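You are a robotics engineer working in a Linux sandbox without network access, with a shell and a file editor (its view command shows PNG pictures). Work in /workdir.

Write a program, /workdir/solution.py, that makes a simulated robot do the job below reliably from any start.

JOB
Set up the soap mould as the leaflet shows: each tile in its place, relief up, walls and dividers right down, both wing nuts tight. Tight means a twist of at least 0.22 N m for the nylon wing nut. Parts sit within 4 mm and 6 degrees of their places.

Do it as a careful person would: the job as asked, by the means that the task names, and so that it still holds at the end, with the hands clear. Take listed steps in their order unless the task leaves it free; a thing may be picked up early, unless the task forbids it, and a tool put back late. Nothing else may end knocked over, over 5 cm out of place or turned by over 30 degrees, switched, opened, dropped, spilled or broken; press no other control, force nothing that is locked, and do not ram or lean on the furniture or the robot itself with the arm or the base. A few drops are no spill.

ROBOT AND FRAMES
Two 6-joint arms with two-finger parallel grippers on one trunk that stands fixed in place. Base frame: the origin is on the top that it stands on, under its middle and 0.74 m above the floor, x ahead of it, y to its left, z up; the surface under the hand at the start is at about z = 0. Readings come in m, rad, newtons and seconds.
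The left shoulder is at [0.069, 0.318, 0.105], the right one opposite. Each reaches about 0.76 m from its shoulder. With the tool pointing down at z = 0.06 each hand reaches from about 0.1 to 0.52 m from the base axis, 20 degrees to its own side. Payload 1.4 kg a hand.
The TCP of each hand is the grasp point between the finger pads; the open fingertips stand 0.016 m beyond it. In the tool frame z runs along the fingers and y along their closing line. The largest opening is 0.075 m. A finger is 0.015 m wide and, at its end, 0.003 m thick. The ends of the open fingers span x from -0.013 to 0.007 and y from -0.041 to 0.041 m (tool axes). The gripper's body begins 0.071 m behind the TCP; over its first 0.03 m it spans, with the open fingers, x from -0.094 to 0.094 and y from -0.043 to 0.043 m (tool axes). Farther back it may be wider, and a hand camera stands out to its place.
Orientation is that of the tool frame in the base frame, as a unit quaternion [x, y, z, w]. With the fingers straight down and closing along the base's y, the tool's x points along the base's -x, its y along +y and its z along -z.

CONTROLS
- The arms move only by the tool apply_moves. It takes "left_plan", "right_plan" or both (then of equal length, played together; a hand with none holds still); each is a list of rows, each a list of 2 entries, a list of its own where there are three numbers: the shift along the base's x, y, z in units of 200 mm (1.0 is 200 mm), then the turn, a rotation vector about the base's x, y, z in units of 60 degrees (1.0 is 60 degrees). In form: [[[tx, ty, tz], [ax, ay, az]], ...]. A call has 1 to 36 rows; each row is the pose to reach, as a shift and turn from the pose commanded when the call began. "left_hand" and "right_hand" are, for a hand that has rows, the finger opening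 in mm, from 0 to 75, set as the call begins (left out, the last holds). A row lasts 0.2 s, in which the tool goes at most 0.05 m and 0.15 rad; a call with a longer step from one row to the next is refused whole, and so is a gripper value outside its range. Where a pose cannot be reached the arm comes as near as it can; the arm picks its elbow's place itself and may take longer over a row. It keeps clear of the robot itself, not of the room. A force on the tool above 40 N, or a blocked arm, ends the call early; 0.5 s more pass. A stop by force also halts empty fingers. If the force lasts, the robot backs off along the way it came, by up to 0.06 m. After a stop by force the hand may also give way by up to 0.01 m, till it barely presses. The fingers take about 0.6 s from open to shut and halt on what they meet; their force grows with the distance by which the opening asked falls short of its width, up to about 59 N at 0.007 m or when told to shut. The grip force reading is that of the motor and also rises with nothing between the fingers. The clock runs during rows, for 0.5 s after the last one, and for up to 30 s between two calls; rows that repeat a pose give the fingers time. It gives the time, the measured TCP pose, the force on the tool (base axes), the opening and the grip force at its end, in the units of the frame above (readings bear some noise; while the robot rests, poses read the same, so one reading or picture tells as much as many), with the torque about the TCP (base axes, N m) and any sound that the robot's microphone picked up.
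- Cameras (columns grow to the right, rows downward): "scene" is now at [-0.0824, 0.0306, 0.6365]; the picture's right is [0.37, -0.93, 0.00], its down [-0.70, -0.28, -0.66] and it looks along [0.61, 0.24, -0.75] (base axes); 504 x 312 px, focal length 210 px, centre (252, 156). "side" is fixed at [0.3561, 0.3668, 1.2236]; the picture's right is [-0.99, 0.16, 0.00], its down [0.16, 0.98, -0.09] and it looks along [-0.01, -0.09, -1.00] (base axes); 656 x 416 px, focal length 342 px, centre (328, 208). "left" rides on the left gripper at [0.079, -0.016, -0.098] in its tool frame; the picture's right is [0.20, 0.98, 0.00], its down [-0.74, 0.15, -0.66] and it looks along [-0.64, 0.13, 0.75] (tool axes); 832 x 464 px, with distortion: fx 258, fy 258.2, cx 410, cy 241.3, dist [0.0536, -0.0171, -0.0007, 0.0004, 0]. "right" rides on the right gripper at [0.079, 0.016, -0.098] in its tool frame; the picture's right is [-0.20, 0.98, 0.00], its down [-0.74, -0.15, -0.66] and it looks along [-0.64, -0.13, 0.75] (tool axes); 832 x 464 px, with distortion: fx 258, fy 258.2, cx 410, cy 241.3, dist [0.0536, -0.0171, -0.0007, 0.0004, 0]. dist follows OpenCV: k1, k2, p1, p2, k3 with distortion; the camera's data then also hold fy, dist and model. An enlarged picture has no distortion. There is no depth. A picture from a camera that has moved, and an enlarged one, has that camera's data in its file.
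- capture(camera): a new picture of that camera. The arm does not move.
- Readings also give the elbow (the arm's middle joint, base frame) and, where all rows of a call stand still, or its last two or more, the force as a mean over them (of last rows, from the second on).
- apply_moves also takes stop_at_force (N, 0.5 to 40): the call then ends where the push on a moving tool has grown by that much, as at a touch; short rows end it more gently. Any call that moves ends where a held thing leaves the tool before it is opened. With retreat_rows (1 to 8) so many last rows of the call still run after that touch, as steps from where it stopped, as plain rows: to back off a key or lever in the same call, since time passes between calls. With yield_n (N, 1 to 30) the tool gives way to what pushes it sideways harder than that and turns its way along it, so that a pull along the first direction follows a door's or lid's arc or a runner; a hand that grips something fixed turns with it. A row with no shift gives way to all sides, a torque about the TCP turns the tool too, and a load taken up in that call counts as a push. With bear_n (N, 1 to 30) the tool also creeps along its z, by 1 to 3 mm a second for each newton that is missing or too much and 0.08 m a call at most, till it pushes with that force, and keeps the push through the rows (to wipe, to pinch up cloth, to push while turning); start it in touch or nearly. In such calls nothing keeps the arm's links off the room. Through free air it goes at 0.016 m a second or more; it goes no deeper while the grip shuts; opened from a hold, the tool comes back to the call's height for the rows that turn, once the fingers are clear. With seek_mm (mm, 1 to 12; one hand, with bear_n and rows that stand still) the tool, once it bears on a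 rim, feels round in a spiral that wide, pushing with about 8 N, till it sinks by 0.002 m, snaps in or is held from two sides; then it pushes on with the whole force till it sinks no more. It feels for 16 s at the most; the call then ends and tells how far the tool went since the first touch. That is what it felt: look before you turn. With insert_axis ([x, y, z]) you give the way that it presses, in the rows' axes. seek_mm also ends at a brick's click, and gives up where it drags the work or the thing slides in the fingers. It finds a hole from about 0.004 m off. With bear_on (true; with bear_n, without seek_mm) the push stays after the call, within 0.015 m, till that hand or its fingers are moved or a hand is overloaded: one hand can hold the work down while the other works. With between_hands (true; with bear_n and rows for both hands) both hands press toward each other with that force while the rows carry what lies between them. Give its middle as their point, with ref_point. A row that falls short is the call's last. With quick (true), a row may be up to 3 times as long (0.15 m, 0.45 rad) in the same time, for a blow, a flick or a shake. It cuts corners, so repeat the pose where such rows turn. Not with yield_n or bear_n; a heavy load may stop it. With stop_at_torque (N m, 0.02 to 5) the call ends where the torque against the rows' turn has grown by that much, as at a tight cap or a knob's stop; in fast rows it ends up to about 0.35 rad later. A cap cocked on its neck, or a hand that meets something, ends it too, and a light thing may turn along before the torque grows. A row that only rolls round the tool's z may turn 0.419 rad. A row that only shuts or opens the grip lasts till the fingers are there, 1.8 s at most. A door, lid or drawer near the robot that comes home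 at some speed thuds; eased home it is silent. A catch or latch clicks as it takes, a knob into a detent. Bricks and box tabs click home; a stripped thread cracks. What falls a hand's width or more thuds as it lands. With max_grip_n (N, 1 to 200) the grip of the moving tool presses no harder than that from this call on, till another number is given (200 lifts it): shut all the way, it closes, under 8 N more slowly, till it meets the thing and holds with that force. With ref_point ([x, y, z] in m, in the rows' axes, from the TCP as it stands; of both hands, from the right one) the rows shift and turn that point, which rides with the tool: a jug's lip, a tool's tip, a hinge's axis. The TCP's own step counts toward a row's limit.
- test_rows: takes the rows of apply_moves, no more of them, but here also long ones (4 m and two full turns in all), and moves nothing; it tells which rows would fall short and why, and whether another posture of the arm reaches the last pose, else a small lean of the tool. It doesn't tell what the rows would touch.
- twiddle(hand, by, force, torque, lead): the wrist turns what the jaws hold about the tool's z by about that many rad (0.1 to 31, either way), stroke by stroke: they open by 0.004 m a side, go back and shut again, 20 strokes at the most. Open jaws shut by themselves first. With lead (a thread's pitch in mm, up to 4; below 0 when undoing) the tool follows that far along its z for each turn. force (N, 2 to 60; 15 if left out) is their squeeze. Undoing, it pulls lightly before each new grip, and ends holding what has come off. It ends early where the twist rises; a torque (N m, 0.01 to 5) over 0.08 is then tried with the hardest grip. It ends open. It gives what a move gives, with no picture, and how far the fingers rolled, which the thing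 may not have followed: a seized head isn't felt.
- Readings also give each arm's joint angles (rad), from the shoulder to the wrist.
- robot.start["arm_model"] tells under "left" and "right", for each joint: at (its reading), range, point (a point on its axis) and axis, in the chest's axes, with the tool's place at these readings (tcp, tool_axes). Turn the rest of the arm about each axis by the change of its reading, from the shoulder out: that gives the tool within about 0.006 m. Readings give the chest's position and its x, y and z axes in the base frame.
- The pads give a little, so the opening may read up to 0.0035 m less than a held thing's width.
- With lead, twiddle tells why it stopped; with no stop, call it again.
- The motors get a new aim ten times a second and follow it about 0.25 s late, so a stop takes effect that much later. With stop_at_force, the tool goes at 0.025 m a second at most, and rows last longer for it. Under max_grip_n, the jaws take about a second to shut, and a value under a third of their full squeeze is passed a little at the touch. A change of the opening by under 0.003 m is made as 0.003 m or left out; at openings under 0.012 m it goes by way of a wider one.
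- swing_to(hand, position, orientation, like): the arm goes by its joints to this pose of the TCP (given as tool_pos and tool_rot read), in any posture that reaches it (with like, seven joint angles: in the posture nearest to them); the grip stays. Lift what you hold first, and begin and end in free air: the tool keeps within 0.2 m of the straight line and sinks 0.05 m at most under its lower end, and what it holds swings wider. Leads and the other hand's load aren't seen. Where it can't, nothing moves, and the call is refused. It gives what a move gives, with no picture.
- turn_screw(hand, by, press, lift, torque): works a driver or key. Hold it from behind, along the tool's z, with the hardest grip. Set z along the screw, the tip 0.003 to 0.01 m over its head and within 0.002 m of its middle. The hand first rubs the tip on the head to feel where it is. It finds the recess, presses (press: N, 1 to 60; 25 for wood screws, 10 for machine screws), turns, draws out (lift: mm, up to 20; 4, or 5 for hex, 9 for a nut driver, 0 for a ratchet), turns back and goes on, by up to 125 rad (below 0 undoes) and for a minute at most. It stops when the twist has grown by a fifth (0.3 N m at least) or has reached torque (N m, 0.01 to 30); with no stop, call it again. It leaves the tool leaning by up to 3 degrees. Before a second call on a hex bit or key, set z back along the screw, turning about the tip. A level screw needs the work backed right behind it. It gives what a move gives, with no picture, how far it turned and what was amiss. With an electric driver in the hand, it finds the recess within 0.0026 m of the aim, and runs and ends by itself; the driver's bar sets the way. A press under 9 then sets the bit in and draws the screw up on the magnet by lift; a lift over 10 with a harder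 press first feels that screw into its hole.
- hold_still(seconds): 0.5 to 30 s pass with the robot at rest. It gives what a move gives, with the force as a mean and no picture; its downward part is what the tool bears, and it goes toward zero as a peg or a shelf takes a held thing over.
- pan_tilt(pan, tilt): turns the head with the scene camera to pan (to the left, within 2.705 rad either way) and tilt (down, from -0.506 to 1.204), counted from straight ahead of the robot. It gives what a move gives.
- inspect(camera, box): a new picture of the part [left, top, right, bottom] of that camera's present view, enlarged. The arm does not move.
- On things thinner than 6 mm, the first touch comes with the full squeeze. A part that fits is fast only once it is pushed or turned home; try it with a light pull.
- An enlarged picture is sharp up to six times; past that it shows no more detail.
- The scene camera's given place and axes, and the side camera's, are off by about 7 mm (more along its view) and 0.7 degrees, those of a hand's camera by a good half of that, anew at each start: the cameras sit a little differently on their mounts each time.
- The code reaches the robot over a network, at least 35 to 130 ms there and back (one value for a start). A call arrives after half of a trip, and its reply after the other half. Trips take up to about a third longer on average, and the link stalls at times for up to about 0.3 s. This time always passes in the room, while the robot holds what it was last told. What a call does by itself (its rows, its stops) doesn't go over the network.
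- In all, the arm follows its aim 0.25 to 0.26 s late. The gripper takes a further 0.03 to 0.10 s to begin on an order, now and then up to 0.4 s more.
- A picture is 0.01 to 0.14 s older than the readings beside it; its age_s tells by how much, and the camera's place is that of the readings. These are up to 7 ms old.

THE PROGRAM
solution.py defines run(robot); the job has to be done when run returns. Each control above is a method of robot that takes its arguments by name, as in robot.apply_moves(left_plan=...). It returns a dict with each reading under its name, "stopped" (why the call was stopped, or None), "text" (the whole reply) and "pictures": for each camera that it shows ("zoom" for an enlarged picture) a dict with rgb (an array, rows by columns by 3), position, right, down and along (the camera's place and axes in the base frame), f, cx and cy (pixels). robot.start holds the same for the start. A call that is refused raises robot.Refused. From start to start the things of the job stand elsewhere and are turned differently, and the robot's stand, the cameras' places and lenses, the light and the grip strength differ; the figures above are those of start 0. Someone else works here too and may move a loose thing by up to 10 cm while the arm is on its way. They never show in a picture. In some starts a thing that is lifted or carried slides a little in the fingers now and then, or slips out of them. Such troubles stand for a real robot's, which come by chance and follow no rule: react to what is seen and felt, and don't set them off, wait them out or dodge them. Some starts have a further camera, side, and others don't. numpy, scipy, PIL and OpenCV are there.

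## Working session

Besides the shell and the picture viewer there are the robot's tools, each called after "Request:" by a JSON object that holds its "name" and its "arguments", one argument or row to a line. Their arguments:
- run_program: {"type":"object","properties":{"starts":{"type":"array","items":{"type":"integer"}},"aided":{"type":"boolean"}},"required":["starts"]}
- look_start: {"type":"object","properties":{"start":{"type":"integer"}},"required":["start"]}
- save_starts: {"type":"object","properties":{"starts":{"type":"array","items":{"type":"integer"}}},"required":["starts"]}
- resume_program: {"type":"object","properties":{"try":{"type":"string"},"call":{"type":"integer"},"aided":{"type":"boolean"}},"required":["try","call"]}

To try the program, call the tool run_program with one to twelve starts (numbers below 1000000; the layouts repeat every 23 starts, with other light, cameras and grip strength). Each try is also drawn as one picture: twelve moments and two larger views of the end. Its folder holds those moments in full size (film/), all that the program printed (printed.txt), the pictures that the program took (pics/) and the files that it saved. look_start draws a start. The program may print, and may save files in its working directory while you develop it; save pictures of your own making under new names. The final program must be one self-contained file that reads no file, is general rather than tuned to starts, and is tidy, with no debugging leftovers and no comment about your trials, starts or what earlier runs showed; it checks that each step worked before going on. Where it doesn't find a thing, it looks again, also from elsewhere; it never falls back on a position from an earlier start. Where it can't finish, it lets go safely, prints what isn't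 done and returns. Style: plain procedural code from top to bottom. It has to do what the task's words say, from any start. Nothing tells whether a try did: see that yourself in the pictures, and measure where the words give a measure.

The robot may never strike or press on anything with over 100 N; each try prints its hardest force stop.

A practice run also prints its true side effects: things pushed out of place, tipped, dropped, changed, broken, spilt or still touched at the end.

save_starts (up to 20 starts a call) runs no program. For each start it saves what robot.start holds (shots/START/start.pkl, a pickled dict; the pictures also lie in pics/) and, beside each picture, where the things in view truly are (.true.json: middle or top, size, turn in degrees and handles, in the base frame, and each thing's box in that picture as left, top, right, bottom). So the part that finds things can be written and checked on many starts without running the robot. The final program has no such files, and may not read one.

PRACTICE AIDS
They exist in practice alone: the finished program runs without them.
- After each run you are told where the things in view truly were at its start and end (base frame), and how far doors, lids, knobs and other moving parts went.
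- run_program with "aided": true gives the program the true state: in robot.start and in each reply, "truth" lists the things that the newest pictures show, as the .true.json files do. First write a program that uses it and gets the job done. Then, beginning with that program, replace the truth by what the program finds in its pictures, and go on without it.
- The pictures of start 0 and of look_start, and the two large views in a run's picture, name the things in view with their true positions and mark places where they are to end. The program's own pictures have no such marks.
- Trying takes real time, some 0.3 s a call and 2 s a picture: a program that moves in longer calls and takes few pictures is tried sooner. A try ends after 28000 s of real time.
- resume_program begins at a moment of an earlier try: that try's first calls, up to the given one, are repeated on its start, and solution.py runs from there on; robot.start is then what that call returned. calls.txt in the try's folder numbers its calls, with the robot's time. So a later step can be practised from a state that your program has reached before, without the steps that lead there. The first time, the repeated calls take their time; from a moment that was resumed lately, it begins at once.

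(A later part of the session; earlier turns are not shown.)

```bash
cd /workdir; cat src/8_handling.py
```

```text
# ---------------------------------------------------------------- taking and placing

def yaw_spread(kind, mm):
    return np.degrees(mm / 1000 / norm(SHAPES[kind]["box"][1, :2]))


def sight(job, arm, name):
    """Fits a part that is about to be taken, and where the hand truly is, to a picture from that hand."""
    kind = job["kind"][name]
    view = look(job, arm, outline(job, name, margin=0.012))
    scene, before = scene_now(job)
    frame, roll = pose(rz(heading(before[name])), before[name][:3, 3]), 12 if lies_flat(kind, before[name]) else 0.3
    tries = []
    for mm in (3, 1.5, 8):
        if job["held"]:
            poses = search([view], scene, before, [name], {name}, mm, 0.7 * mm)
            lying = prior(name, None, poses[name], 4, 3)
        else:
            poses = search([view], scene, before, [name], {name}, (mm, mm, 1), (0.3, roll, yaw_spread(kind, mm * 0.7)), frame)
            poses[name] = right_way_round([view], scene, poses, name, kind)
            rise = apply(before[name], middle(kind))[2] - apply(poses[name], middle(kind))[2]
            lying = belief(job, name, dict(poses, **{name: shift(0, 0, rise) @ poses[name]}))
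        result = fit([view], scene, poses, [belief(job, arm, poses), lying], {name})
        tries.append((shows(job, result, name), result))
        if tries[-1][0] > 0.7:
            break
    merit, result = best_of(tries)
    if merit > (0.5 if kind == "nut" else 0.4):
        return adopt(job, result, [name], arm)
    raise Setback(f"the {kind} is not where it was seen")


def grip(job, name, grasp):
    """Brings the open fingers around a part that has just been sighted, and shuts them on it."""
    kind, arm, T = job["kind"][name], grasp["arm"], job["poses"][name]
    target = as_gripped(kind, T) @ grasp["tool"]
    low = lies_flat(kind, T) or outline(job, name)[:, 2].max() < 0.008
    if low:
        line_up(job, arm, shift(0, 0, 0.008) @ target, target[None, :3, 3], 0.001)
        lower(job, arm, shift(0, 0, -0.004) @ target)
    else:
        near = target @ shift(0, 0, -0.02)
        line_up(job, arm, near, near[None, :3, 3], 0.0012, target[:3, 2])
        reach(job, arm, target, step=0.006, stop_at_force=18)
        for _ in range(2):
            error = offset(target, tool(job, arm))[:3]
            if max(abs(error[2]), abs(error @ target[:3, 2])) > 0.0015:
                reach(job, arm, target, step=0.006, stop_at_force=18)
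    if norm(offset(target, tool(job, arm))[:3] * [1, 1, 0.65 if low else 1]) > 0.005:
        raise Setback(f"the fingers do not get around the {kind}")
    set_jaws(job, arm, 0)
    width, rough = opening(job, arm), grasp["index"] is None
    if width < 0.001 or not (rough or -0.005 < width - grasp["width"] < 0.002):
        raise Setback(f"the fingers shut to {width * 1000:.1f} mm on the {kind}")
    slip = offset(inv(tool(job, arm)) @ target, np.eye(4)) * [1, 0, 1, 0, 1, 0]
    in_hand = inv(tool(job, arm)) @ T if rough else nudged(np.eye(4), slip) @ inv(grasp["tool"])
    job["held"] = dict(grasp, name=name, in_hand=in_hand, checked=False, setbacks=0, **{"least opening": max(width - 0.008, width / 3) * (0.15 if rough else 1)})


def pick(job, plan):
    """Takes the part and lifts it, unless it is a wall that needs just a push. Gives False if it lies so differently that a new plan is needed."""
    name, grasp = plan["name"], plan["grasp"]
    kind, arm, planned = job["kind"][name], grasp["arm"], job["poses"][name]
    target = as_gripped(kind, planned) @ grasp["tool"]
    travel_to(job, arm, target @ BACK_OFF, jaws_for(arm, target, grasp["width"], obstacles(job, [name])))
    job["doubted"].add(name)
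    if on_mould(job, name):
        locate(job, arm, name, planned)
    else:
        sight(job, arm, name)
    if apart(kind, planned, job["poses"][name]) < 0.008:
        grip(job, name, grasp)
    job["doubted"].remove(name)
    if not job["held"]:
        return False
    if kind == "wall" and "seat" in plan and sits_in(job, name, plan["seat"], 0.002):
        return True
    lift = 0.03
    if on_mould(job, name):
        lift = np.clip(STUD_TOP / 1000 - outline(job, name)[:, 2].min(), lift, ENTRY[kind] + 0.01 + lift * (kind in TILES + ("nut",)))
    stopped = glide(job, arm, [shift(0, 0, lift) @ tool(job, arm)], step=0.01)
    if stopped:
        raise Setback(f"lifting the {kind} was stopped: {stopped}")
    return True


def on_mould(job, name):
    """Whether some of a part lies over the mould's base."""
    points = apply(inv(job["poses"]["base"]) @ job["poses"][name], SHAPES[job["kind"][name]]["points"])
    return (np.abs(points[:, :2]) < SHAPES["base"]["box"][1, :2] - 0.003).all(1).any()


def hand_over(job, plan):
    """Holds the part out, has the other hand take it, and lets go."""
    name, given, grasp = plan["name"], job["held"], plan["next grasp"]
    giver, taker, back = given["arm"], grasp["arm"], shift(0, 0, -HAND_OVER_BACK)
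    travel_to(job, giver, plan["goal"] @ inv(given["in_hand"]))
    travel_to(job, taker, job["poses"][name] @ grasp["tool"] @ back, grasp["width"] + HAND_OVER_GAP)
    sight(job, taker, name)
    grip(job, name, grasp)
    set_jaws(job, giver, given["width"] + HAND_OVER_GAP)
    glide(job, giver, [aim(job, giver) @ back], step=0.008)
    rest(job, giver)


def locate(job, arm, name, goal):
    """Fits the hand, the mould and a part that is held or has just been put down to pictures from the hand and the head."""
    held = job["held"] is not None
    scene, before = scene_now(job)
    points = np.vstack([outline(job, name, goal, 0.012), outline(job, name, before[name])])
    face(job, np.vstack([outline(job, "base"), points]))
    along = (points - goal[:3, 3]) @ goal[:3, 0]
    groups = [points[along < 0], points[along > 0]] if np.ptp(along) > 0.2 else [points]
    views = [look(job, arm, points)] + [look(job, "head", group) for group in groups]
    if job["kind"][name] == "nut":
        views.append(look(job, arm, outline(job, "base")))
    scene, before = scene_now(job)
    bodies = [other for other in mould(job) if other != name] + [name]
    priors = [belief(job, body, before) for body in [arm, "head"] + bodies]
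    tries = []
    for spread in (0, 1, 3, 6):
        poses = before
        if spread:
            poses = search(views[:1], scene, poses, [arm] + [name] * held, set(bodies[:-1]), 1.5 * spread, 0.2 * spread, frame=goal)
            poses = search(views, scene, poses, [name], {name}, np.multiply(spread, (2, 0.3, 2) if held else 1.5),
                           np.multiply(spread, (0.5, 2.5, 0.5) if held else 1.5), frame=poses[arm] if held else None)
        result = fit(views, scene, poses, priors, set(bodies))
        tries.append((min(shows(job, result, name), total_share(result, bodies[:-1])) - 0.01 * spread, result))
        if tries[-1][0] > (0.6 if spread else 0.7):
            break
    merit, result = best_of(tries)
    if merit < 0.4:
        raise Setback(f"the {job['kind'][name]} or the mould is not where it should be")
    adopt(job, result, bodies, arm)


def placed_of(job, kind):
    return [job["poses"][name] for name in job["placed"] if job["kind"][name] == kind]


def wall_faces(job, goal):
    """For each wall, how far to the side of an end block's seat its inner face stands."""
    ends = [(k * STUD_X / 1000, -0.007, 0.025) for k in (-1, 1)]
    return {name: min(apply(inv(goal) @ job["poses"][name], ends), key=norm)[1] for name in job["placed"] if job["kind"][name] == "wall"}


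def aimed(job, goal, kind, T):
    """Where to take a part that is at T and goes to goal, allowing for how the walls, grooves and slots that take it truly stand."""
    if kind == "block" and T[2, 3] - goal[2, 3] < ENTRY[kind] - 0.003:
        return goal @ shift(0, np.clip(1.5 * sum(wall_faces(job, goal).values()), -0.0015, 0.0015), 0)
    if kind not in DIVIDERS:
        return goal
    to_goal = inv(goal)
    if kind == "long divider":
        ends = np.array([apply(to_goal @ T, (-0.0125, 0, 0.04)) for T in placed_of(job, "block")])
        along = np.clip(np.mean([(to_goal @ T)[0, 3] for T in placed_of(job, "wall")]) - ends[:, 0].mean(), -0.0005, 0.0005) + ends[:, 0].mean()
    else:
        def nearest(T, y):
            return min(apply(to_goal @ T, [(k * GROOVE_X / 1000, y, 0.04) for k in (-1, 1)]), key=lambda p: abs(p[1]))
        slot = nearest(placed_of(job, "long divider")[0], 0)
        ends, along = np.array([nearest(T, -0.0045) for T in placed_of(job, "wall")] + [slot]), slot[0]
    slope, across = np.polyfit(ends[:, 0], ends[:, 1], 1)
    return goal @ pose(rz(slope), (along, across, 0))


def scrub(job, arm, kind, size):
    """Rubs and rocks the held part, along and across itself, while it bears lightly on what it has caught on."""
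    start, t = aim(job, arm), np.arange(1, 37) / 36
    T, half = start @ job["held"]["in_hand"], SHAPES[kind]["box"][1, :2]
    long, short, up = T[:3, half.argmax()], T[:3, half.argmin()], np.array([0, 0, 1])
    rock, swivel = np.cross(up, long) * 0.6 * (kind != "nut") / max(half.max(), 0.05), up * 0.5 / max(half.max(), 0.08)
    phases = 2 * np.pi * np.outer(t, (3, 3, 4, 2.5)) + [0, np.pi / 2, 0, 0]
    waves = size * np.minimum(4 * np.minimum(t, 1 - t), 1)[:, None] * np.sin(phases)
    rows = [pose(p=a * long + c * short) @ turned(start, rot(b * rock + d * swivel), apply(T, middle(kind))) for a, b, c, d in waves]
    play(job, arm, joints_for(job, arm, np.array(rows))[0])


def let_go(job):
    """Opens the fingers and draws them back along their length."""
    held = job["held"]
    name, arm = held["name"], held["arm"]
    T = tool(job, arm)
    job["poses"][name], job["held"] = T @ held["in_hand"], None
    job["doubted"].add(name)
    set_jaws(job, arm, jaws_for(arm, T, held["width"], obstacles(job, [name])))
    glide(job, arm, [aim(job, arm) @ BACK_OFF], step=0.008)


def misfit(kind, T, goal):
    """How far a part's corners lie beside, and above, where they would be at the goal."""
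    corners = corners_of(SHAPES[kind]["box"])
    gap = apply(T, corners) - apply(nearest_alike(kind, goal, T), corners)
    return norm(gap[:, :2]).max(), gap[:, 2].max()


def next_stop(kind, top):
    """The height at which to look whether the part has got past the next edge."""
    ahead = [height for height in CATCHES[kind] if top > height - 0.0045]
    return max(min(ahead[0], top) - 0.006, 0) if ahead and kind != "wall" else 0


def work_in(job, arm, name, on_base):
    """Brings the held part from over its seat right down into it, edge by edge, and tries again where it catches."""
    kind, rng = job["kind"][name], np.random.default_rng(job["setbacks"])
    stop, trim, misses, jams, unsure = None, None, 0, 0, True
    while misses < 10:
        if unsure:
            locate(job, arm, name, job["poses"]["base"] @ on_base)
            job["held"]["checked"] = True
        T = tool(job, arm) @ job["held"]["in_hand"]
        goal = aimed(job, job["poses"]["base"] @ on_base, kind, T)
        target, top = goal @ inv(job["held"]["in_hand"]), misfit(kind, T, goal)[1]
        beside = stop is not None and norm(offset(T, goal)[:2]) > (0.003 if kind == "nut" else 0.006)
        caught = beside or (stop is not None and top > stop + 0.004)
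        past_last_edge = top < CATCHES[kind][-1] - 0.0005 and norm(offset(T, goal)[:2]) < (0.0015 if kind == "nut" else 0.003)
        if stop == 0 and (not caught or misses >= 2 and past_last_edge):
            return
        on_walls = caught and kind == "block" and abs(top - CATCHES[kind][1]) < 0.005
        misses, jams = misses + caught, jams + on_walls
        if jams == 3:
            faces = wall_faces(job, job["poses"]["base"] @ on_base)
            del job["placed"][min(faces, key=lambda wall: abs(faces[wall]))]
            raise Setback("a wall stands too far in for the end block")
        if caught and misses % 2 and not (beside or on_walls):
            scrub(job, arm, kind, 0.003 if kind == "nut" else 0.006)
        else:
            if caught or stop is None:
                lift = 0.008 + beside * max(ENTRY[kind] - top, 0)
                top = ENTRY[kind] + 0.004 if beside else top
                over = shift(0, 0, min(top + 0.002, ENTRY[kind]) + 0.004)
                target = pose(p=np.r_[rng.normal(size=2) * 0.0006 * (misses > 2), 0]) @ target
                if caught:
                    glide(job, arm, [nudged(shift(0, 0, lift) @ tool(job, arm), trim)], step=0.006)
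                bore_first = kind in ("block", "cleat", "nut") and top > ENTRY[kind] - 0.004
                feet = apply(over @ goal, corners_of(SHAPES[kind]["box"] * [1, 1, 0]) * (not bore_first))
                line_up(job, arm, over @ target, feet, 0.0005 if kind in DIVIDERS + ("nut",) else 0.0008, trim=trim)
                trim = lag(job, arm)
            stop = next_stop(kind, top)
        above = lower(job, arm, shift(0, 0, stop - 0.002 * (stop == 0)) @ target, press=2.5 if kind == "nut" else 4)
        unsure = above > 0.003 + 0.002 * (stop == 0) or kind in DIVIDERS + ("wall", "nut")
    raise Setback(f"the {kind} does not go in")


def push_outward(job, arm, name, seat):
    """Sets a wall that is down right against the base's rim, to leave room for the end blocks."""
    for push in (0.009, 0.011, 0.013):
        goal, T = job["poses"]["base"] @ seat, tool(job, arm)
        wall = nearest_alike("wall", T @ job["held"]["in_hand"], goal)
        if push > 0.01 and apply(inv(goal) @ wall, [(-0.13, 0, 0), (0.13, 0, 0)])[:, 1].min() > -0.0005:
            return
        square = turned(T, rz(heading(goal @ inv(wall))), T[:3, 3])
        eased = nudged(shift(0, 0, 0.003) @ square, job["hanging"]["lag"])
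        for share in (0, 0.35, 0.7, 1):
            glide(job, arm, [pose(p=share * push * goal[:3, 1]) @ eased], step=0.003)
            eased[2, 3] -= 1.5 * max(tool(job, arm)[2, 3] - T[2, 3] - 0.001, 0)
        if lower(job, arm, pose(p=0.003 * goal[:3, 1] - [0, 0, 0.001]) @ square) > 0.0035:
            work_in(job, arm, name, inv(job["poses"]["base"]) @ nearest_alike("wall", goal, T @ job["held"]["in_hand"]))
        locate(job, arm, name, goal)


def put_in(job, plan):
    name, arm, seat = plan["name"], plan["grasp"]["arm"], plan["seat"]
    kind, on_base = job["kind"][name], inv(job["poses"]["base"]) @ plan["goal"]
    if kind != "wall" or not sits_in(job, name, seat, 0.002):
        clear_of_studs = shift(-0.1 * seat[0, 3] * (kind in TILES), 0, ENTRY[kind] + (0.032 if kind == "long divider" else 0.018))
        travel_to(job, arm, job["poses"]["base"] @ clear_of_studs @ on_base @ inv(job["held"]["in_hand"]))
        work_in(job, arm, name, on_base)
    if kind == "wall":
        push_outward(job, arm, name, seat)
    ease_off(job, arm, 0.003 * (kind == "wall") * (job["poses"]["base"] @ seat)[:3, 1])
    let_go(job)
    job["placed"][name], job["poses"][name] = seat, job["poses"]["base"] @ on_base
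    if kind != "nut":
        locate(job, arm, name, job["poses"][name])
        if not sits_in(job, name, seat):
            raise Setback(f"the {kind} is not right down in its place")
    job["doubted"].remove(name)
    job["failed"].pop(kind, None)


def sits_in(job, name, seat, slack=0.0):
    kind, T = job["kind"][name], inv(job["poses"]["base"]) @ job["poses"][name]
    if kind == "nut":
        return norm(offset(T, seat)[:2]) < 0.005 and T[2, 2] > 0.9 and abs(T[2, 3] - seat[2, 3]) < 0.01
    beside, above = misfit(kind, T, seat)
    return beside < 0.0035 + slack and above < 0.0025 + slack


def put_down(job, plan):
    """Stands the held part on the bench, to take it again in another way."""
    name, arm = plan["name"], plan["grasp"]["arm"]
    target = plan["goal"] @ inv(job["held"]["in_hand"])
    travel_to(job, arm, shift(0, 0, 0.025) @ target)
    line_up(job, arm, shift(0, 0, 0.012) @ target, target[None, :3, 3], 0.002)
    lower(job, arm, shift(0, 0, -0.002) @ target, press=2.5)
    ease_off(job, arm)
    let_go(job)
    job["poses"][name] = levelled(job["kind"][name], job["poses"][name])[0]
    if "rough" not in plan:
        job["doubted"].remove(name)
```

```bash
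cd /workdir; cat src/6_looking.py
```

```text
# ---------------------------------------------------------------- looking

def turn_head(job, pan, tilt):
    pan, tilt = float(pan), float(min(tilt, 1.2))
    if np.abs(np.subtract(job["now"]["head pan, tilt"], (pan, tilt))).max() > 0.02:
        note(job, job["robot"].pan_tilt(pan=pan, tilt=tilt))


def head_camera(job):
    """Roughly where the head's camera is, reckoned from where it was at the start."""
    (pan, tilt), pivot = job["now"]["head pan, tilt"], np.array([-0.16, 0, 0])
    position = pivot + rz(pan - job["first pan"]) @ (job["lens"]["head"]["position"] - pivot)
    return pose(rz(pan - np.pi / 2) @ rx(-np.pi / 2 - tilt), position)


def enlarged(job, camera, box):
    return job["robot"].inspect(camera="scene" if camera == "head" else camera, box=[int(b) for b in box])["pictures"]["zoom"]


def view_of(job, camera, picture):
    view = make_view(picture, camera, job["mount"][camera])
    view.update(source=camera, reading=view["reported"] if camera == "head" else joints(job, camera))
    if camera == "head":
        job["head"] = job["stand"]["head"] @ view["reported"]
    return view


def pixels(job, camera, points):
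    """Where points show in a camera's whole picture, as shares of its width and height."""
    lens = job["lens"][camera]
    seen = apply(inv(head_camera(job) if camera == "head" else tool(job, camera) @ job["mount"][camera]), points)
    return ([lens["cx"], lens["cy"]] + lens["f"] * seen[:, :2] / np.maximum(seen[:, 2:], 0.01)) / lens["rgb"].shape[1::-1]


def face(job, points):
    if (np.abs(pixels(job, "head", points) - 0.5) > 0.45).any():
        x, y, z = points.mean(0)
        turn_head(job, np.arctan2(y, x + 0.16), np.arctan2(0.63 - z, np.hypot(x + 0.16, y) - 0.08))


def look(job, camera, points):
    """A picture from the head or a hand, enlarged so that the points fill it."""
    uv, size = np.clip(pixels(job, camera, points), 0, 1), job["lens"][camera]["rgb"].shape[1::-1]
    half = np.clip(np.ptp(uv, axis=0).max() * 1.08 + 0.03, 1 / 6, 1) / 2
    centre = np.clip((uv.min(0) + uv.max(0)) / 2, half, 1 - half)
    return view_of(job, camera, enlarged(job, camera, np.r_[(centre - half) * size, (centre + half) * size]))


def outline(job, name, T=None, margin=0.0):
    box = SHAPES[job["kind"][name]]["box"] + np.outer([-1, 1], [margin, margin, margin])
    return apply(job["poses"][name] if T is None else T, corners_of(box))


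def link_masks(job, arm):
    frames = job["stand"][arm] @ [pose(p=arm_foot(arm)), *links(arm, joints(job, arm) + job["joint_error"][arm])]
    return [("bench", mask, T) for mask, T in zip([FOOT_MASK, LINK_MASK, LINK_MASK, WRIST_MASK], frames)]


def bench_scene(job):
    return [(name, SHAPES[job["kind"][name]], np.eye(4)) for name in job["poses"]]


def scene_now(job):
    """All that may show in a picture, as (body, shape, pose on the body), and the bodies' poses."""
    poses = dict(job["poses"], bench=np.eye(4), head=job["head"], **{arm: tool(job, arm) for arm in ARMS})
    if job["held"]:
        poses[job["held"]["name"]] = poses[job["held"]["arm"]] @ job["held"]["in_hand"]
    scene = bench_scene(job)
    for arm in ARMS:
        scene += [(arm, FINGER_MASKS[k], shift(0, k * opening(job, arm) / 2, 0)) for k in (-1, 1)]
        scene += [(arm, HAND_MASK, np.eye(4))] + link_masks(job, arm)
    return scene, poses


def kept(job, view):
    """Makes a view independent of the robot's later moves: it gets a body of its own, and the arms as they stood."""
    scene, poses = scene_now(job)
    old, new = view["body"], f"{view['body']} at {job['now']['time']} {view['centre']}"
    robot = [(new, solid, local) if name == old else ("bench", solid, poses[name] @ local) for name, solid, local in scene[len(bench_scene(job)):]]
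    return dict(view, body=new, pose=poses[old], **{"only here": robot})


def poses_with(job, views):
    return dict(job["poses"], bench=np.eye(4), **{view["body"]: view["pose"] for view in views})


def belief(job, name, poses):
    """What is known of a body's pose before a picture is fitted."""
    T, held = poses[name], job["held"]
    if name in ARMS or name == "head":
        return prior(name, None, T, *((1.5, 0.3) if name in ARMS else (0.8, 0.1)))
    if held and held["name"] == name:
        slide, in_hand = 0.3 if held["checked"] else 3, inv(poses[held["arm"]]) @ T
        if job["kind"][name] == "nut":
            return prior(name, held["arm"], in_hand, (0.3, slide, slide), (5, 1.5, 12), in_hand @ shift(0, 0, 0.015))
        return prior(name, held["arm"], in_hand, (slide, 0.3, slide), (0.4, 4, 0.4), shift(-0.004, 0, 0.002))
    if name in job["placed"] and job["kind"][name] == "nut":
        on_base = inv(poses["base"]) @ T
        return prior(name, "base", pose(rz(heading(on_base)), np.r_[job["placed"][name][:2, 3], on_base[2, 3]]), (0.3, 0.3, 3), (2, 2, 10))
    if name in job["placed"]:
        play = (0.3, 0.3, 0.5) if job["kind"][name] in ("block", "cleat") else (0.5, 0.6, 0.5)
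        return prior(name, "base", nearest_alike(job["kind"][name], job["placed"][name], inv(poses["base"]) @ T), play, (0.5, 0.3, 1))
    flat, gap = levelled(job["kind"][name], T)
    if lies_flat(job["kind"][name], T):
        return prior(name, None, flat, (8, 8, 0.3), (2, 10, 10), pose(rz(heading(T)), flat[:3, 3]))
    if gap < 0.0025:
        return prior(name, None, flat, (8, 8, 0.2), (0.15, 0.15, 5))
    return prior(name, None, T, (8, 8, 1.5), (3, 3, 5))


def shows(job, result, name):
    """How well a part's edges were found. A glossy black nut never shows all of its own, nor does a cleat over its shadow."""
    return min(result["share"][name] / {"nut": 0.75, "cleat": 0.88}.get(job["kind"][name], 1), 1)


def mould(job):
    return ["base"] + list(job["placed"])


def adopt(job, result, names, arm=None):
    """Takes fitted poses over, and with them where the arm's hand truly is."""
    job["poses"].update({name: result["poses"][name] for name in names})
    if arm:
        job["joint_error"][arm] = job["joint_error"][arm] + joints_for(job, arm, result["poses"][arm])[0] - joints(job, arm)
    if job["held"] and job["held"]["name"] in names:
        job["held"]["in_hand"] = inv(result["poses"][job["held"]["arm"]]) @ result["poses"][job["held"]["name"]]


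def probe(view, scene, poses, name, spots):
    """The colours at rows of spots (mm) on a part, for the rows that are wholly in view."""
    camera = poses[view["body"]] @ view["mount"]
    points = apply(inv(camera) @ poses[name], spots.reshape(-1, 3) / 1000)
    uv = project(view, points)
    placed = [(body, solid, poses[body] @ local) for body, solid, local in scene + view.get("only here", [])]
    depth = cast(camera[:3, 3], rays_of(view, camera, uv), placed)[0]
    shown = ((depth > points[:, 2] - 0.001) & (uv > 0).all(1) & (uv < view["size"]).all(1)).reshape(spots.shape[:2]).all(1)
    return opponent(sample(view["rgb"], uv)).reshape(spots.shape)[shown]


def flanked(spots, beside):
    """Each spot (mm) in a row with a point to either side of it."""
    return np.array(spots)[:, None] + np.array([[0], [-1], [1]]) * np.array(beside)[..., None, :]


# Spots in a part's grooves, slots or recess, which look different from what lies beside them.
GROOVE_PROBES = [(y, z) for y in (-5.5, -3.8) for z in (0, 50)] * 2 + [(-7, z) for z in (12, 20, 30, 38)]
QUADRANTS = np.array([(i, k, 0) for i in (-1, 1) for k in (-1, 1)])
MARKS = {"wall": flanked([(x, y, z) for x in (-GROOVE_X, GROOVE_X) for y, z in GROOVE_PROBES], [8, 0, 0]),
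         "block": flanked([(y - 8, 0, z) for y, z in GROOVE_PROBES], [0, 8, 0]),
         "long divider": flanked([(x, y, z) for x in (-GROOVE_X, GROOVE_X) for y in (-2, 2) for z in (30, 35, 40, 45)], [8, 0, 0]),
         "short divider": flanked([(0, y, z) for y in (-2, 2) for z in (5, 10, 15, 20)], [8, 0, 0]),
         **dict.fromkeys(TILES, flanked(QUADRANTS * [20.3, 8.3, 0], QUADRANTS * [5.5, -5.5, 0]))}


def marks_seen(view, scene, poses, name, kind):
    """How plainly a part's marks show where its pose puts them."""
    colour = probe(view, scene, poses, name, MARKS[kind])
    return (np.minimum(norm(colour[:, :1] - colour[:, 1:]).min(1), 0.4) - 0.12).sum()


def right_way_round(views, scene, poses, name, kind):
    """The part's pose, flipped if its marks are on the other side. A divider that stands is taken to be upright."""
    options = [poses[name], poses[name] @ flipped(kind)]
    if kind not in MARKS:
        return options[0]
    seen = [sum(marks_seen(view, scene, dict(poses, **{name: T}), name, kind) for view in views) for T in options]
    return options[np.argmax([marks + 0.8 * (kind in DIVIDERS and T[2, 2] > 0.9) for marks, T in zip(seen, options)])]


# ---------------------------------------------------------------- finding things on the bench

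# How each material differs from the bench in the picture (see opponent): lit from above, and in the shade.
TINTS = {"table": [(0, 0, 0), (-0.45, 0, 0.02)], "red": [(-0.15, 0.52, -0.07), (-0.8, 0.68, 0.19)],
         "pine": [(0.23, 0.04, 0.19), (-0.45, 0.21, 0.33)], "white": [(0.56, -0.43, -0.42), (0, -0.3, -0.31)],
         "pink": [(0.35, 0.87, -1.0), (-0.39, 1.0, -0.85)], "yellow": [(0.19, 0.03, 1.64), (-0.57, 0.19, 1.85)],
         "green": [(-0.02, -2.0, 0.53), (-0.74, -1.6, 0.68)], "black": [(-0.9, -0.38, -0.5), (-1.4, -0.25, -0.3)],
         "room": [(0.2, -1.9, -1.0), (-0.5, -1.5, -0.9)]}
VANTAGES = [(None, -0.4), (None, 0.55), ("left", 0.85), ("right", -0.75)]
RACK_TOP, RACK_SLOTS = 0.005, {"long divider": [(0, -0.024)], "short divider": [(-0.07, 0.024), (0.07, 0.024)]}
Q_ASIDE = np.array([0.75, 0.35, 1.0, 0.9, np.pi / 2, 0.0])


def camera_of(view):
    return view["pose"] @ view["mount"]


def silhouettes(job, view, scene, material=None):
    mask, poses = np.zeros(view["rgb"].shape[:2], np.uint8), poses_with(job, [view])
    for name, solid, local in scene:
        for box, m in zip(solid["boxes"], solid["material"]):
            points = apply(inv(camera_of(view)) @ poses[name] @ local, corners_of(box))
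            if material in (None, m) and points[:, 2].max() > 0.05:
                points[:, 2] = np.maximum(points[:, 2], 0.03)
                cv2.fillConvexPoly(mask, cv2.convexHull(np.round(project(view, points)).astype(np.int32)), 1)
    return cv2.dilate(mask, np.ones((3, 3))) > 0


def with_materials(job, view):
    """Adds to a view the material that each pixel shows, judged against the bench's colour and its brightness nearby."""
    if view["source"] not in job["bench colour"]:
        xs, ys = range(120, 520, 10), range(-400, 300 if view["source"] == "head" else 500, 10)
        uv = project(view, apply(inv(camera_of(view)), grid(xs, ys, [0], 0)[:, :3]))
        hidden = sample(silhouettes(job, view, bench_scene(job)).astype(np.float32), uv) > 0
        job["bench colour"][view["source"]] = np.median(sample(view["rgb"], uv[((uv > 0) & (uv < view["size"])).all(1) & ~hidden]), 0)
    colour = opponent(view["rgb"] * ALBEDO[0] / job["bench colour"][view["source"]]) - opponent(ALBEDO[0])
    tints, weights, light = np.float32(list(TINTS.values())), np.float32([0.25, 1, 1]), 0
    centres = tints.reshape(-1, 3) * weights
    for _ in range(2):
        colour[..., 0] -= light
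        nearest = ((centres ** 2).sum(1) - 2 * (colour * weights) @ centres.T).argmin(2) // 2
        bench = np.float32(nearest == 0)
        light = cv2.blur(colour[..., 0] * bench, (101, 101)) / (cv2.blur(bench, (101, 101)) + 0.02)
    view.update(material=np.uint8([MATERIALS.index(m) for m in TINTS])[nearest], lit=colour[..., 0] > tints[..., 0].mean(1)[nearest])
    return view


def wide_view(job, vantage):
    """The head's whole picture at twice its size, with one arm held aside or both at rest."""
    aside, pan = vantage
    for arm in ARMS:
        if arm != aside:
            rest(job, arm)
    if aside:
        travel(job, aside, Q_ASIDE)
    turn_head(job, pan, 0.85)
    h, w = np.array(job["lens"]["head"]["rgb"].shape[:2]) // 2
    quarters = [[enlarged(job, "head", (x, y, x + w, y + h)) for x in (0, w)] for y in (0, h)]
    rgb = np.vstack([np.hstack([quarter["rgb"] for quarter in row]) for row in quarters])
    return with_materials(job, kept(job, view_of(job, "head", dict(quarters[0][0], rgb=rgb))))


def template(kind, T):
    """Points on a part's upper side, points inside it and points just around it, as it lies at T."""
    solid = SHAPES[kind]
    low, high = apply(T, solid["points"]).min(0) - 0.008, apply(T, solid["points"]).max(0) + 0.008
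    xy = np.stack(np.meshgrid(np.arange(low[0], high[0], 0.0013), np.arange(low[1], high[1], 0.0013), indexing="ij"), -1)
    depth, material, _ = cast(np.array([0, 0, 8.0]), np.c_[xy.reshape(-1, 2) / 8, -np.ones(xy.size // 2)], [(kind, solid, T)])
    hit, own = (depth < 8).reshape(xy.shape[:2]).astype(np.uint8), (material == solid["material"][0]).reshape(xy.shape[:2])
    top = np.c_[xy[own], 8 - depth[own.ravel()]]
    around = xy[cv2.dilate(hit, np.ones((11, 11))) > cv2.dilate(hit, np.ones((5, 5)))]
    top, around = (points[np.linspace(0, len(points) - 1, 47).astype(int)] for points in (top, around))
    inside = top[::2] * [1, 1, 0.6 if kind != "nut" else 1]
    return top, inside, np.c_[around, np.full(len(around), np.median(top[:, 2]))]


def candidates(job, view, kind, R):
    """Likely poses of a part that is turned by R, on the bench or in the rack, judged by the materials in a view."""
    rng = np.random.default_rng(0)
    scene, camera, m = bench_scene(job), camera_of(view), SHAPES[kind]["material"][0]
    robot = silhouettes(job, view, view["only here"])
    own = (view["material"] == m) & ~silhouettes(job, view, scene, m) & ~(robot & (MATERIALS[m] in ("white", "black")))
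    lit = own & (view["lit"] | (kind == "nut"))
    doubt = 0.35 * (robot | silhouettes(job, view, scene))
    around = lit if kind != "nut" else (view["material"] != MATERIALS.index("table")) & (doubt == 0) | own
    maps = np.dstack([np.maximum(lit, doubt), np.maximum(own, doubt), around]).astype(np.float32)
    T = shift(0, 0, RACK_TOP * (kind in DIVIDERS and R[2, 2] == 1)) @ resting(kind, R)
    groups = template(kind, T)
    points, group = np.vstack(groups), np.repeat([0, 1, 2], [len(g) for g in groups])
    weights = np.array([0.6, 0.4, -0.8])[group] / np.bincount(group)[group]
    rays = rays_of(view, camera, np.argwhere(lit)[:, ::-1])
    xy = camera[:2, 3] + rays[:, :2] * (np.median(groups[0][:, 2]) - camera[2, 3]) / np.minimum(rays[:, 2:], -0.01)
    xy = xy[(xy > BENCH[0]).all(1) & (xy < BENCH[1]).all(1) & (free_of_clutter(job["clutter"], xy) > 0)]
    if not len(xy):
        return []
    radius = norm(points[:, :2]).max()
    xy = rng.permutation(xy[np.unique(np.round(xy / (0.012 if kind == "base" else 0.005)), axis=0, return_index=True)[1]])[:1500]
    yaws = np.arange(0, 2 * np.pi if kind == "nut" else np.pi, min(0.012 / radius, 0.3))
    d = np.c_[np.repeat(xy, len(yaws), 0), np.tile(yaws, len(xy))]

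    def scores(d, blur):
        c, s = np.cos(d[:, 2:]), np.sin(d[:, 2:])
        world = np.stack(np.broadcast_arrays(d[:, :1] + c * points[:, 0] - s * points[:, 1], d[:, 1:2] + s * points[:, 0] + c * points[:, 1], points[:, 2]), -1)
        uv = project(view, (world.astype(np.float32) - camera[:3, 3].astype(np.float32)) @ camera[:3, :3].astype(np.float32))
        values = sample(cv2.GaussianBlur(maps, (0, 0), blur), uv)[:, np.arange(len(points)), group]
        return np.where(((uv > 0) & (uv < view["size"])).all(2), values, 0.3) @ weights

    def distinct(d, score, count):
        keep = []
        for k in np.argsort(-score)[:3000]:
            gaps = np.abs(d[keep] - d[k]) if keep else np.ones((1, 3))
            if (norm(gaps[:, :2]) + radius * np.abs(np.sin(gaps[:, 2] / (1 + (kind == "nut"))))).min() > 0.006 + 0.12 * radius:
                keep.append(k)
                if len(keep) == count:
                    break
        return d[keep], score[keep]

    d, score = distinct(d, np.concatenate([scores(part, 1.5) for part in np.array_split(d, len(d) // 15000 + 1)]), 30)
    for size in (0.005, 0.003, 0.002, 0.001):
        trials = d[:, None] + np.r_[np.zeros((1, 3)), rng.normal(size=(60, 3))] * [size, size, size / radius]
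        score = scores(trials.reshape(-1, 3), 0.8).reshape(len(d), -1)
        d, score = trials[np.arange(len(d)), score.argmax(1)], score.max(1)
    return [(value, pose(rz(yaw), (x, y, 0)) @ T) for (x, y, yaw), value in zip(*distinct(d, score, 4))]


def rack_slots(job, kind):
    """The free places in the rack for a part."""
    slots = [job["poses"]["rack"] @ shift(x, y, RACK_TOP) for x, y in RACK_SLOTS.get(kind, []) if "rack" in job["poses"]]
    return [T for T in slots if all(norm(T[:3, 3] - other[:3, 3]) > 0.02 for other in job["poses"].values())]


def rule_out(job, kind, T):
    job["in vain"].append((kind, apply(T, middle(kind)), job["setbacks"]))


def ruled_out(job, kind, T):
    """Whether a part of this kind has lately been sought in vain at that place."""
    return any(kind == other and norm(apply(T, middle(kind)) - place) < 0.025 and job["setbacks"] < when + 3 for other, place, when in job["in vain"])


def spot(job, views, name, turns):
    """Looks for a part in views of the head. Gives how well the best pose fits (0 to 1) and that pose."""
    kind = job["kind"][name]
    found = [(score, T, view) for view in views for R in turns for score, T in candidates(job, view, kind, R) if not ruled_out(job, kind, T)]
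    found = [(0.85, T, view) for T in rack_slots(job, kind) for view in views] + sorted(found, key=lambda f: -f[0])[:5]
    best = 0, None
    for score, T, view in found:
        if score < max(0.25, 2 * best[0] - 0.95):
            continue
        scene, poses = bench_scene(job) + [(name, SHAPES[kind], np.eye(4))], dict(poses_with(job, [view]), **{name: T})
        poses = search([view], scene, poses, [name], {name}, (2.5, 2.5, 0), (0, 0, 0.15 / norm(np.ptp(SHAPES[kind]["box"], axis=0)) * 1.5))
        result = fit([view], scene, poses, [belief(job, name, poses)], {name}, (4, 3), 3.0)
        merit = (score + shows(job, result, name)) / 2
        if merit > best[0]:
            best = merit, right_way_round([view], scene, result["poses"], name, kind)
    return best


def map_clutter(job, views, least_area):
    """Maps the signed distance to the bench's edges and to the tall things on it that hide at least so much of it."""
    xy = np.stack(np.meshgrid(*[np.arange(low, high, CELL) for low, high in BENCH.T], indexing="ij"), -1)
    foreign, bare = np.zeros((2,) + xy.shape[:2], bool)
    for view in views:
        known = silhouettes(job, view, bench_scene(job) + view["only here"])
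        odd = np.isin(view["material"], [MATERIALS.index(m) for m in ("white", "black", "room")])
        uv = project(view, apply(inv(camera_of(view)), np.dstack([xy, np.zeros(xy.shape[:2])])))
        inside = ((uv > 0) & (uv < view["size"] - 1)).all(2) & (sample(known.astype(np.float32), uv) == 0)
        foreign |= inside & (sample(odd.astype(np.float32), uv) > 0.5)
        bare |= inside & (sample((view["material"] == 0).astype(np.float32), uv) > 0.5)
    foreign = (foreign & ~bare & ((xy[..., 0] > 0.48) | (np.abs(xy[..., 1]) > 0.42))).astype(np.uint8)
    _, labels, stats, _ = cv2.connectedComponentsWithStats(cv2.morphologyEx(foreign, cv2.MORPH_OPEN, np.ones((3, 3))))
    foreign = ((labels > 0) & (stats[labels, cv2.CC_STAT_AREA] > least_area / CELL ** 2)).astype(np.uint8)
    labels = cv2.connectedComponents(1 - cv2.morphologyEx(foreign, cv2.MORPH_CLOSE, np.ones((9, 9))))[1]
    free = (labels == labels[40, 180]).astype(np.uint8)
    sides = xy[(free == 0) & (xy[..., 0] > 0.12) & (xy[..., 0] < 0.48), 1]
    right, left = sides[sides < -0.4].max(initial=BENCH[0, 1]), sides[sides > 0.4].min(initial=BENCH[1, 1])
    job["walls"] = [block_at(pose(), [[-1, low, 0], [1, high, 1]]) for low, high in ((-2, right), (left, 2))]
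    job["clutter"] = CELL * (cv2.distanceTransform(free, cv2.DIST_L2, 5) - cv2.distanceTransform(1 - free, cv2.DIST_L2, 5)).clip(-250, 250)


SURE, LIKELY = 0.78, 0.65


def survey(job, names, views):
    """Finds the named parts anew. Adds to the views, from one side after another, till all of them show well."""
    merits = dict.fromkeys(names, 0)
    for name in names:
        job["poses"].pop(name, None)
    for count, usual, enough in ((2, True, SURE), (4, True, SURE), (4, False, LIKELY)):
        wanted = [name for name in names if merits[name] < enough]
        if wanted:
            views += [wide_view(job, vantage) for vantage in VANTAGES[len(views):count]]
        for name in wanted:
            turns, usual_turns = rest_turns(job["kind"][name]), 4 if job["kind"][name] == "nut" else 1
            best = job["poses"].pop(name, None)
            merit, T = spot(job, views, name, turns[:usual_turns] if usual else turns[usual_turns:])
            if merit > max(merits[name], 0.5):
                merits[name], best = merit, T
            if best is not None:
                job["poses"][name] = best
    return merits
```

```bash
cd /workdir; cat src/9z_job.py
```

```text
# ---------------------------------------------------------------- the job

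def begin(robot):
    """All that the program knows, as one dict; at first only what the start's readings tell."""
    start = robot.start
    job = {"robot": robot, "now": dict(start), "first pan": start["head pan, tilt"][0],
           "lens": dict(start["pictures"], head=start["pictures"]["scene"]), "head": camera_pose(start["pictures"]["scene"]),
           "bench colour": {}, "walls": [], "clutter": np.ones(np.ceil(np.diff(BENCH, axis=0)[0] / CELL).astype(int), np.float32),
           "adrift": set(ARMS), "out": set(ARMS), "calibrated": False,
           "kind": {"base": "base", "rack": "rack"}, "poses": {}, "last seen": {}, "held": None, "placed": {}, "tight": set(),
           "doubted": set(), "in vain": [], "failed": {}, "setbacks": 0}
    job["command"] = {arm: joints(job, arm) for arm in ARMS}
    job["nominal mount"] = dict({arm: inv(read_pose(job, arm)) @ camera_pose(job["lens"][arm]) for arm in ARMS}, head=np.eye(4))
    for kind, _ in sum(STEPS, []):
        job["kind"][f"{kind} {sum(other == kind for other in job['kind'].values()) + 1}"] = kind
    return job


def parts(job):
    return [name for name, kind in job["kind"].items() if kind in ENTRY]


def prepare(job):
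    """Finds the parts and what stands around them, and calibrates the robot on them."""
    job.update(stand=dict.fromkeys(ARMS + ["head"], np.eye(4)), mount=dict(job["nominal mount"]), poses={},
               calibration=dict.fromkeys(ARMS, np.zeros(6)), joint_error=dict.fromkeys(ARMS, np.zeros(6)))
    views = [wide_view(job, vantage) for vantage in VANTAGES]
    for names, least_area in ((["base"], 0.05), (parts(job), 0.0064)):
        merits = survey(job, names, views)
        if "base" not in job["poses"]:
            raise Setback("the mould's base is not to be seen")
        merits.update(find_rack(job, views))
        align_head(job, views)
        map_clutter(job, views, least_area)
    calibrate(job, views)
    job["doubted"] = {name for name in merits if merits[name] < LIKELY}


def find_rack(job, views):
    """Fits the rack and its dividers as one, taking what looked like the long divider for either row. Gives their merits."""
    names = ["rack"] + [name for name in parts(job) if job["kind"][name] in DIVIDERS]
    slots = [np.eye(4)] + [shift(x, y, RACK_TOP) for kind in DIVIDERS for x, y in RACK_SLOTS[kind]]
    row, tries = job["poses"].get(names[1]), [(0.5, None)]
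    for turn, y in [] if row is None else [(turn, y) for turn in (0, np.pi) for y in (-0.024, 0.024)]:
        rack = pose(rz(heading(row) + turn), apply(row, (0, y, 0)) * [1, 1, 0])
        trial = dict(job, poses=dict(job["poses"], **{name: rack @ slot for name, slot in zip(names, slots)}))
        tries.append((find_group(trial, views, names, (0, 5)), trial["poses"]))
    poses = best_of(tries)[1]
    job["poses"].update(poses or {})
    return dict.fromkeys(names if poses else [], SURE)


def empty(job, seats):
    return [(kind, seat) for kind, seat in seats if not any(seat is taken for taken in job["placed"].values())]


def open_seats(job):
    """The seats that are still empty in the first step that is not done."""
    return next((empty(job, step) for step in STEPS if empty(job, step)), [])


def loose_nuts(job):
    return [name for name in job["placed"] if job["kind"][name] == "nut" and name not in job["tight"]]


def next_move(job):
    """Brings one part to its seat, or a stage nearer to it. A part that lies astray on the mould goes first."""
    if loose_nuts(job) and not job["held"]:
        return screw_down(job, loose_nuts(job)[0])
    seats, loose = open_seats(job), [name for name in parts(job) if name in job["poses"] and name not in job["placed"]]
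    in_hand = [job["held"]["name"]] if job["held"] else []
    astray = [name for name in loose if on_mould(job, name) and name not in in_hand]
    due = [name for name in loose if job["kind"][name] in dict(seats)]
    plan = plan_move(job, in_hand or astray or due, [] if len(in_hand + astray) > 1 else seats)
    if plan is None:
        for name in [] if in_hand else astray or due:
            job["doubted"].add(name)
            rule_out(job, job["kind"][name], job["poses"][name])
        raise Setback("no way is found to take the next part")
    try:
        if job["held"] or pick(job, plan):
            (put_in if "seat" in plan else hand_over if "next grasp" in plan else put_down)(job, plan)
    except Setback:
        job["failed"].setdefault(job["kind"][plan["name"]], []).append(plan["grasp"])
        raise


def get_clear(job, arm):
    """Lifts what the hand holds over the mould, or else lets go of whatever is between its fingers and draws back."""
    held = job["held"]
    if holds(job, arm):
        lowest = outline(job, held["name"])[:, 2].min()
        if lowest < 0.1 and glide(job, arm, [shift(0, 0, 0.105 - lowest) @ tool(job, arm)], step=0.008):
            let_go(job)
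    elif held or tool(job, arm)[2, 3] < 0.125:
        glide(job, arm, [tool(job, arm)] * 2, jaws=opening(job, arm) + 0.012 * (job["now"][arm + "_finger_force"] > 3))
        glide(job, arm, [aim(job, arm) @ shift(0, 0, -0.05 if held else -0.03)], step=0.008)


def camera_beliefs(views):
    return [prior(view["body"], None, view["pose"], 0.8, 0.1) for view in views]


def find_group(job, views, names, spreads=(0, 5, 25, 60)):
    """Finds some things again that move as one. Gives how well they show, or 0 if they are not found."""
    scene, before, best = bench_scene(job), poses_with(job, views), (0.4, None)
    for mm in spreads:
        if best[0] < 0.7:
            poses = search(views, scene, before, names, set(names), (mm, mm, 0), (0, 0, mm / 4)) if mm else before
            priors = camera_beliefs(views) + [belief(job, name, poses) for name in names]
            result = fit(views, scene, poses, priors, set(names), (6, 4, 3), 3.0)
            if total_share(result, names) > best[0] + 0.03:
                best = total_share(result, names), result
    if best[1] is None:
        return 0
    adopt(job, best[1], names)
    return best[0]


def out_of_place(job, views, names):
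    """Those of the named parts that do not show where they should in the views."""
    poses = poses_with(job, views)
    priors = camera_beliefs(views) + [prior(name, None, poses[name], 0.7, 0.3) for name in job["poses"]]
    result = fit(views, bench_scene(job), poses, priors, set(job["poses"]), (4, 3), 3.0)
    return [name for name in names if result["count"][name] > 40 and shows(job, result, name) < 0.5]


def take_stock(job):
    """Gets the hands out of the way, and finds anew the mould and each part that is not where it was."""
    for arm in sorted(job["out"], key=lambda arm: holds(job, arm)):
        get_clear(job, arm)
    views = [wide_view(job, vantage) for vantage in VANTAGES[:2]]
    job["last seen"].update(job["poses"])
    for name in job["doubted"]:
        job["poses"].pop(name, None)
        job["placed"].pop(name, None)
    if not find_group(job, views, mould(job)):
        raise Setback("the mould is not to be seen")
    loose = [name for name in parts(job) if name not in job["placed"] and not (job["held"] and job["held"]["name"] == name)]
    if "rack" in job["poses"] and out_of_place(job, views, ["rack"]):
        find_group(job, views, ["rack"])
    lost = [name for name in loose if name not in job["poses"]] + out_of_place(job, views, [name for name in loose if name in job["poses"]])
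    merits = survey(job, lost, views)
    spotted = {name: job["poses"].pop(name) for name in lost if name in job["poses"]}
    for name in sorted(lost, key=merits.get, reverse=True):
        guesses = [poses[name] for poses in (spotted, job["last seen"]) if name in poses]
        if job["kind"][name] == "nut" and placed_of(job, "cleat"):
            guesses += [on_stud(job, seat, 0.004, yaw) for _, seat in empty(job, STEPS[-1]) for yaw in np.arange(4) * np.pi / 4]
        track_down(job, name, views, guesses)
    exposed = [name for name in job["placed"] if job["kind"][name] in TILES + ("wall",) and not placed_of(job, "long divider")]
    for name in out_of_place(job, views, exposed) if exposed else []:
        seat = job["placed"].pop(name)
        if not track_down(job, name, views, [job["last seen"][name]]) or sits_in(job, name, seat, 0.0015):
            job["placed"][name], job["poses"][name] = seat, job["last seen"][name]
    for name in [name for name in lost if name in job["poses"]]:
        for kind, seat in empty(job, sum(STEPS, [])):
            if kind == job["kind"][name] and sits_in(job, name, seat):
                job["placed"][name] = seat
    job["doubted"].clear()


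def work(job):
    """Goes through the leaflet's steps, and takes stock after each setback. Ends when all is done or nothing comes of many tries."""
    tries, done, unsure = 0, 0, False
    while (open_seats(job) or loose_nuts(job) or unsure) and tries < 14:
        try:
            if not job["calibrated"]:
                prepare(job)
            elif unsure or job["doubted"]:
                take_stock(job)
            unsure = False
            if open_seats(job) or loose_nuts(job):
                next_move(job)
        except (Setback, job["robot"].Refused) as setback:
            print("Setback:", setback)
            job["setbacks"], unsure = job["setbacks"] + 1, True
            if job["held"]:
                job["held"]["setbacks"] += 1
        progress = len(job["placed"]) + len(job["tight"])
        tries, done = (0, progress) if progress > done else (tries + 1, done)


def finish(job):
    """Lays down what is still held, takes the hands clear, and tells what is not done."""
    try:
        if job["held"]:
            plan = plan_aside(job, job["held"]["name"], job["held"])
            if plan:
                put_down(job, plan)
        for arm in sorted(job["out"]):
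            get_clear(job, arm)
            rest(job, arm)
    except (Setback, job["robot"].Refused) as setback:
        print("Setback:", setback)
    undone = [f"{name} is not in place" for name in parts(job) if name not in job["placed"]] + [f"{name} is not tight" for name in loose_nuts(job)]
    print("Not done: " + "; ".join(undone) if undone else "The mould is set up.")


def run(robot):
    job = begin(robot)
    work(job)
    finish(job)
```

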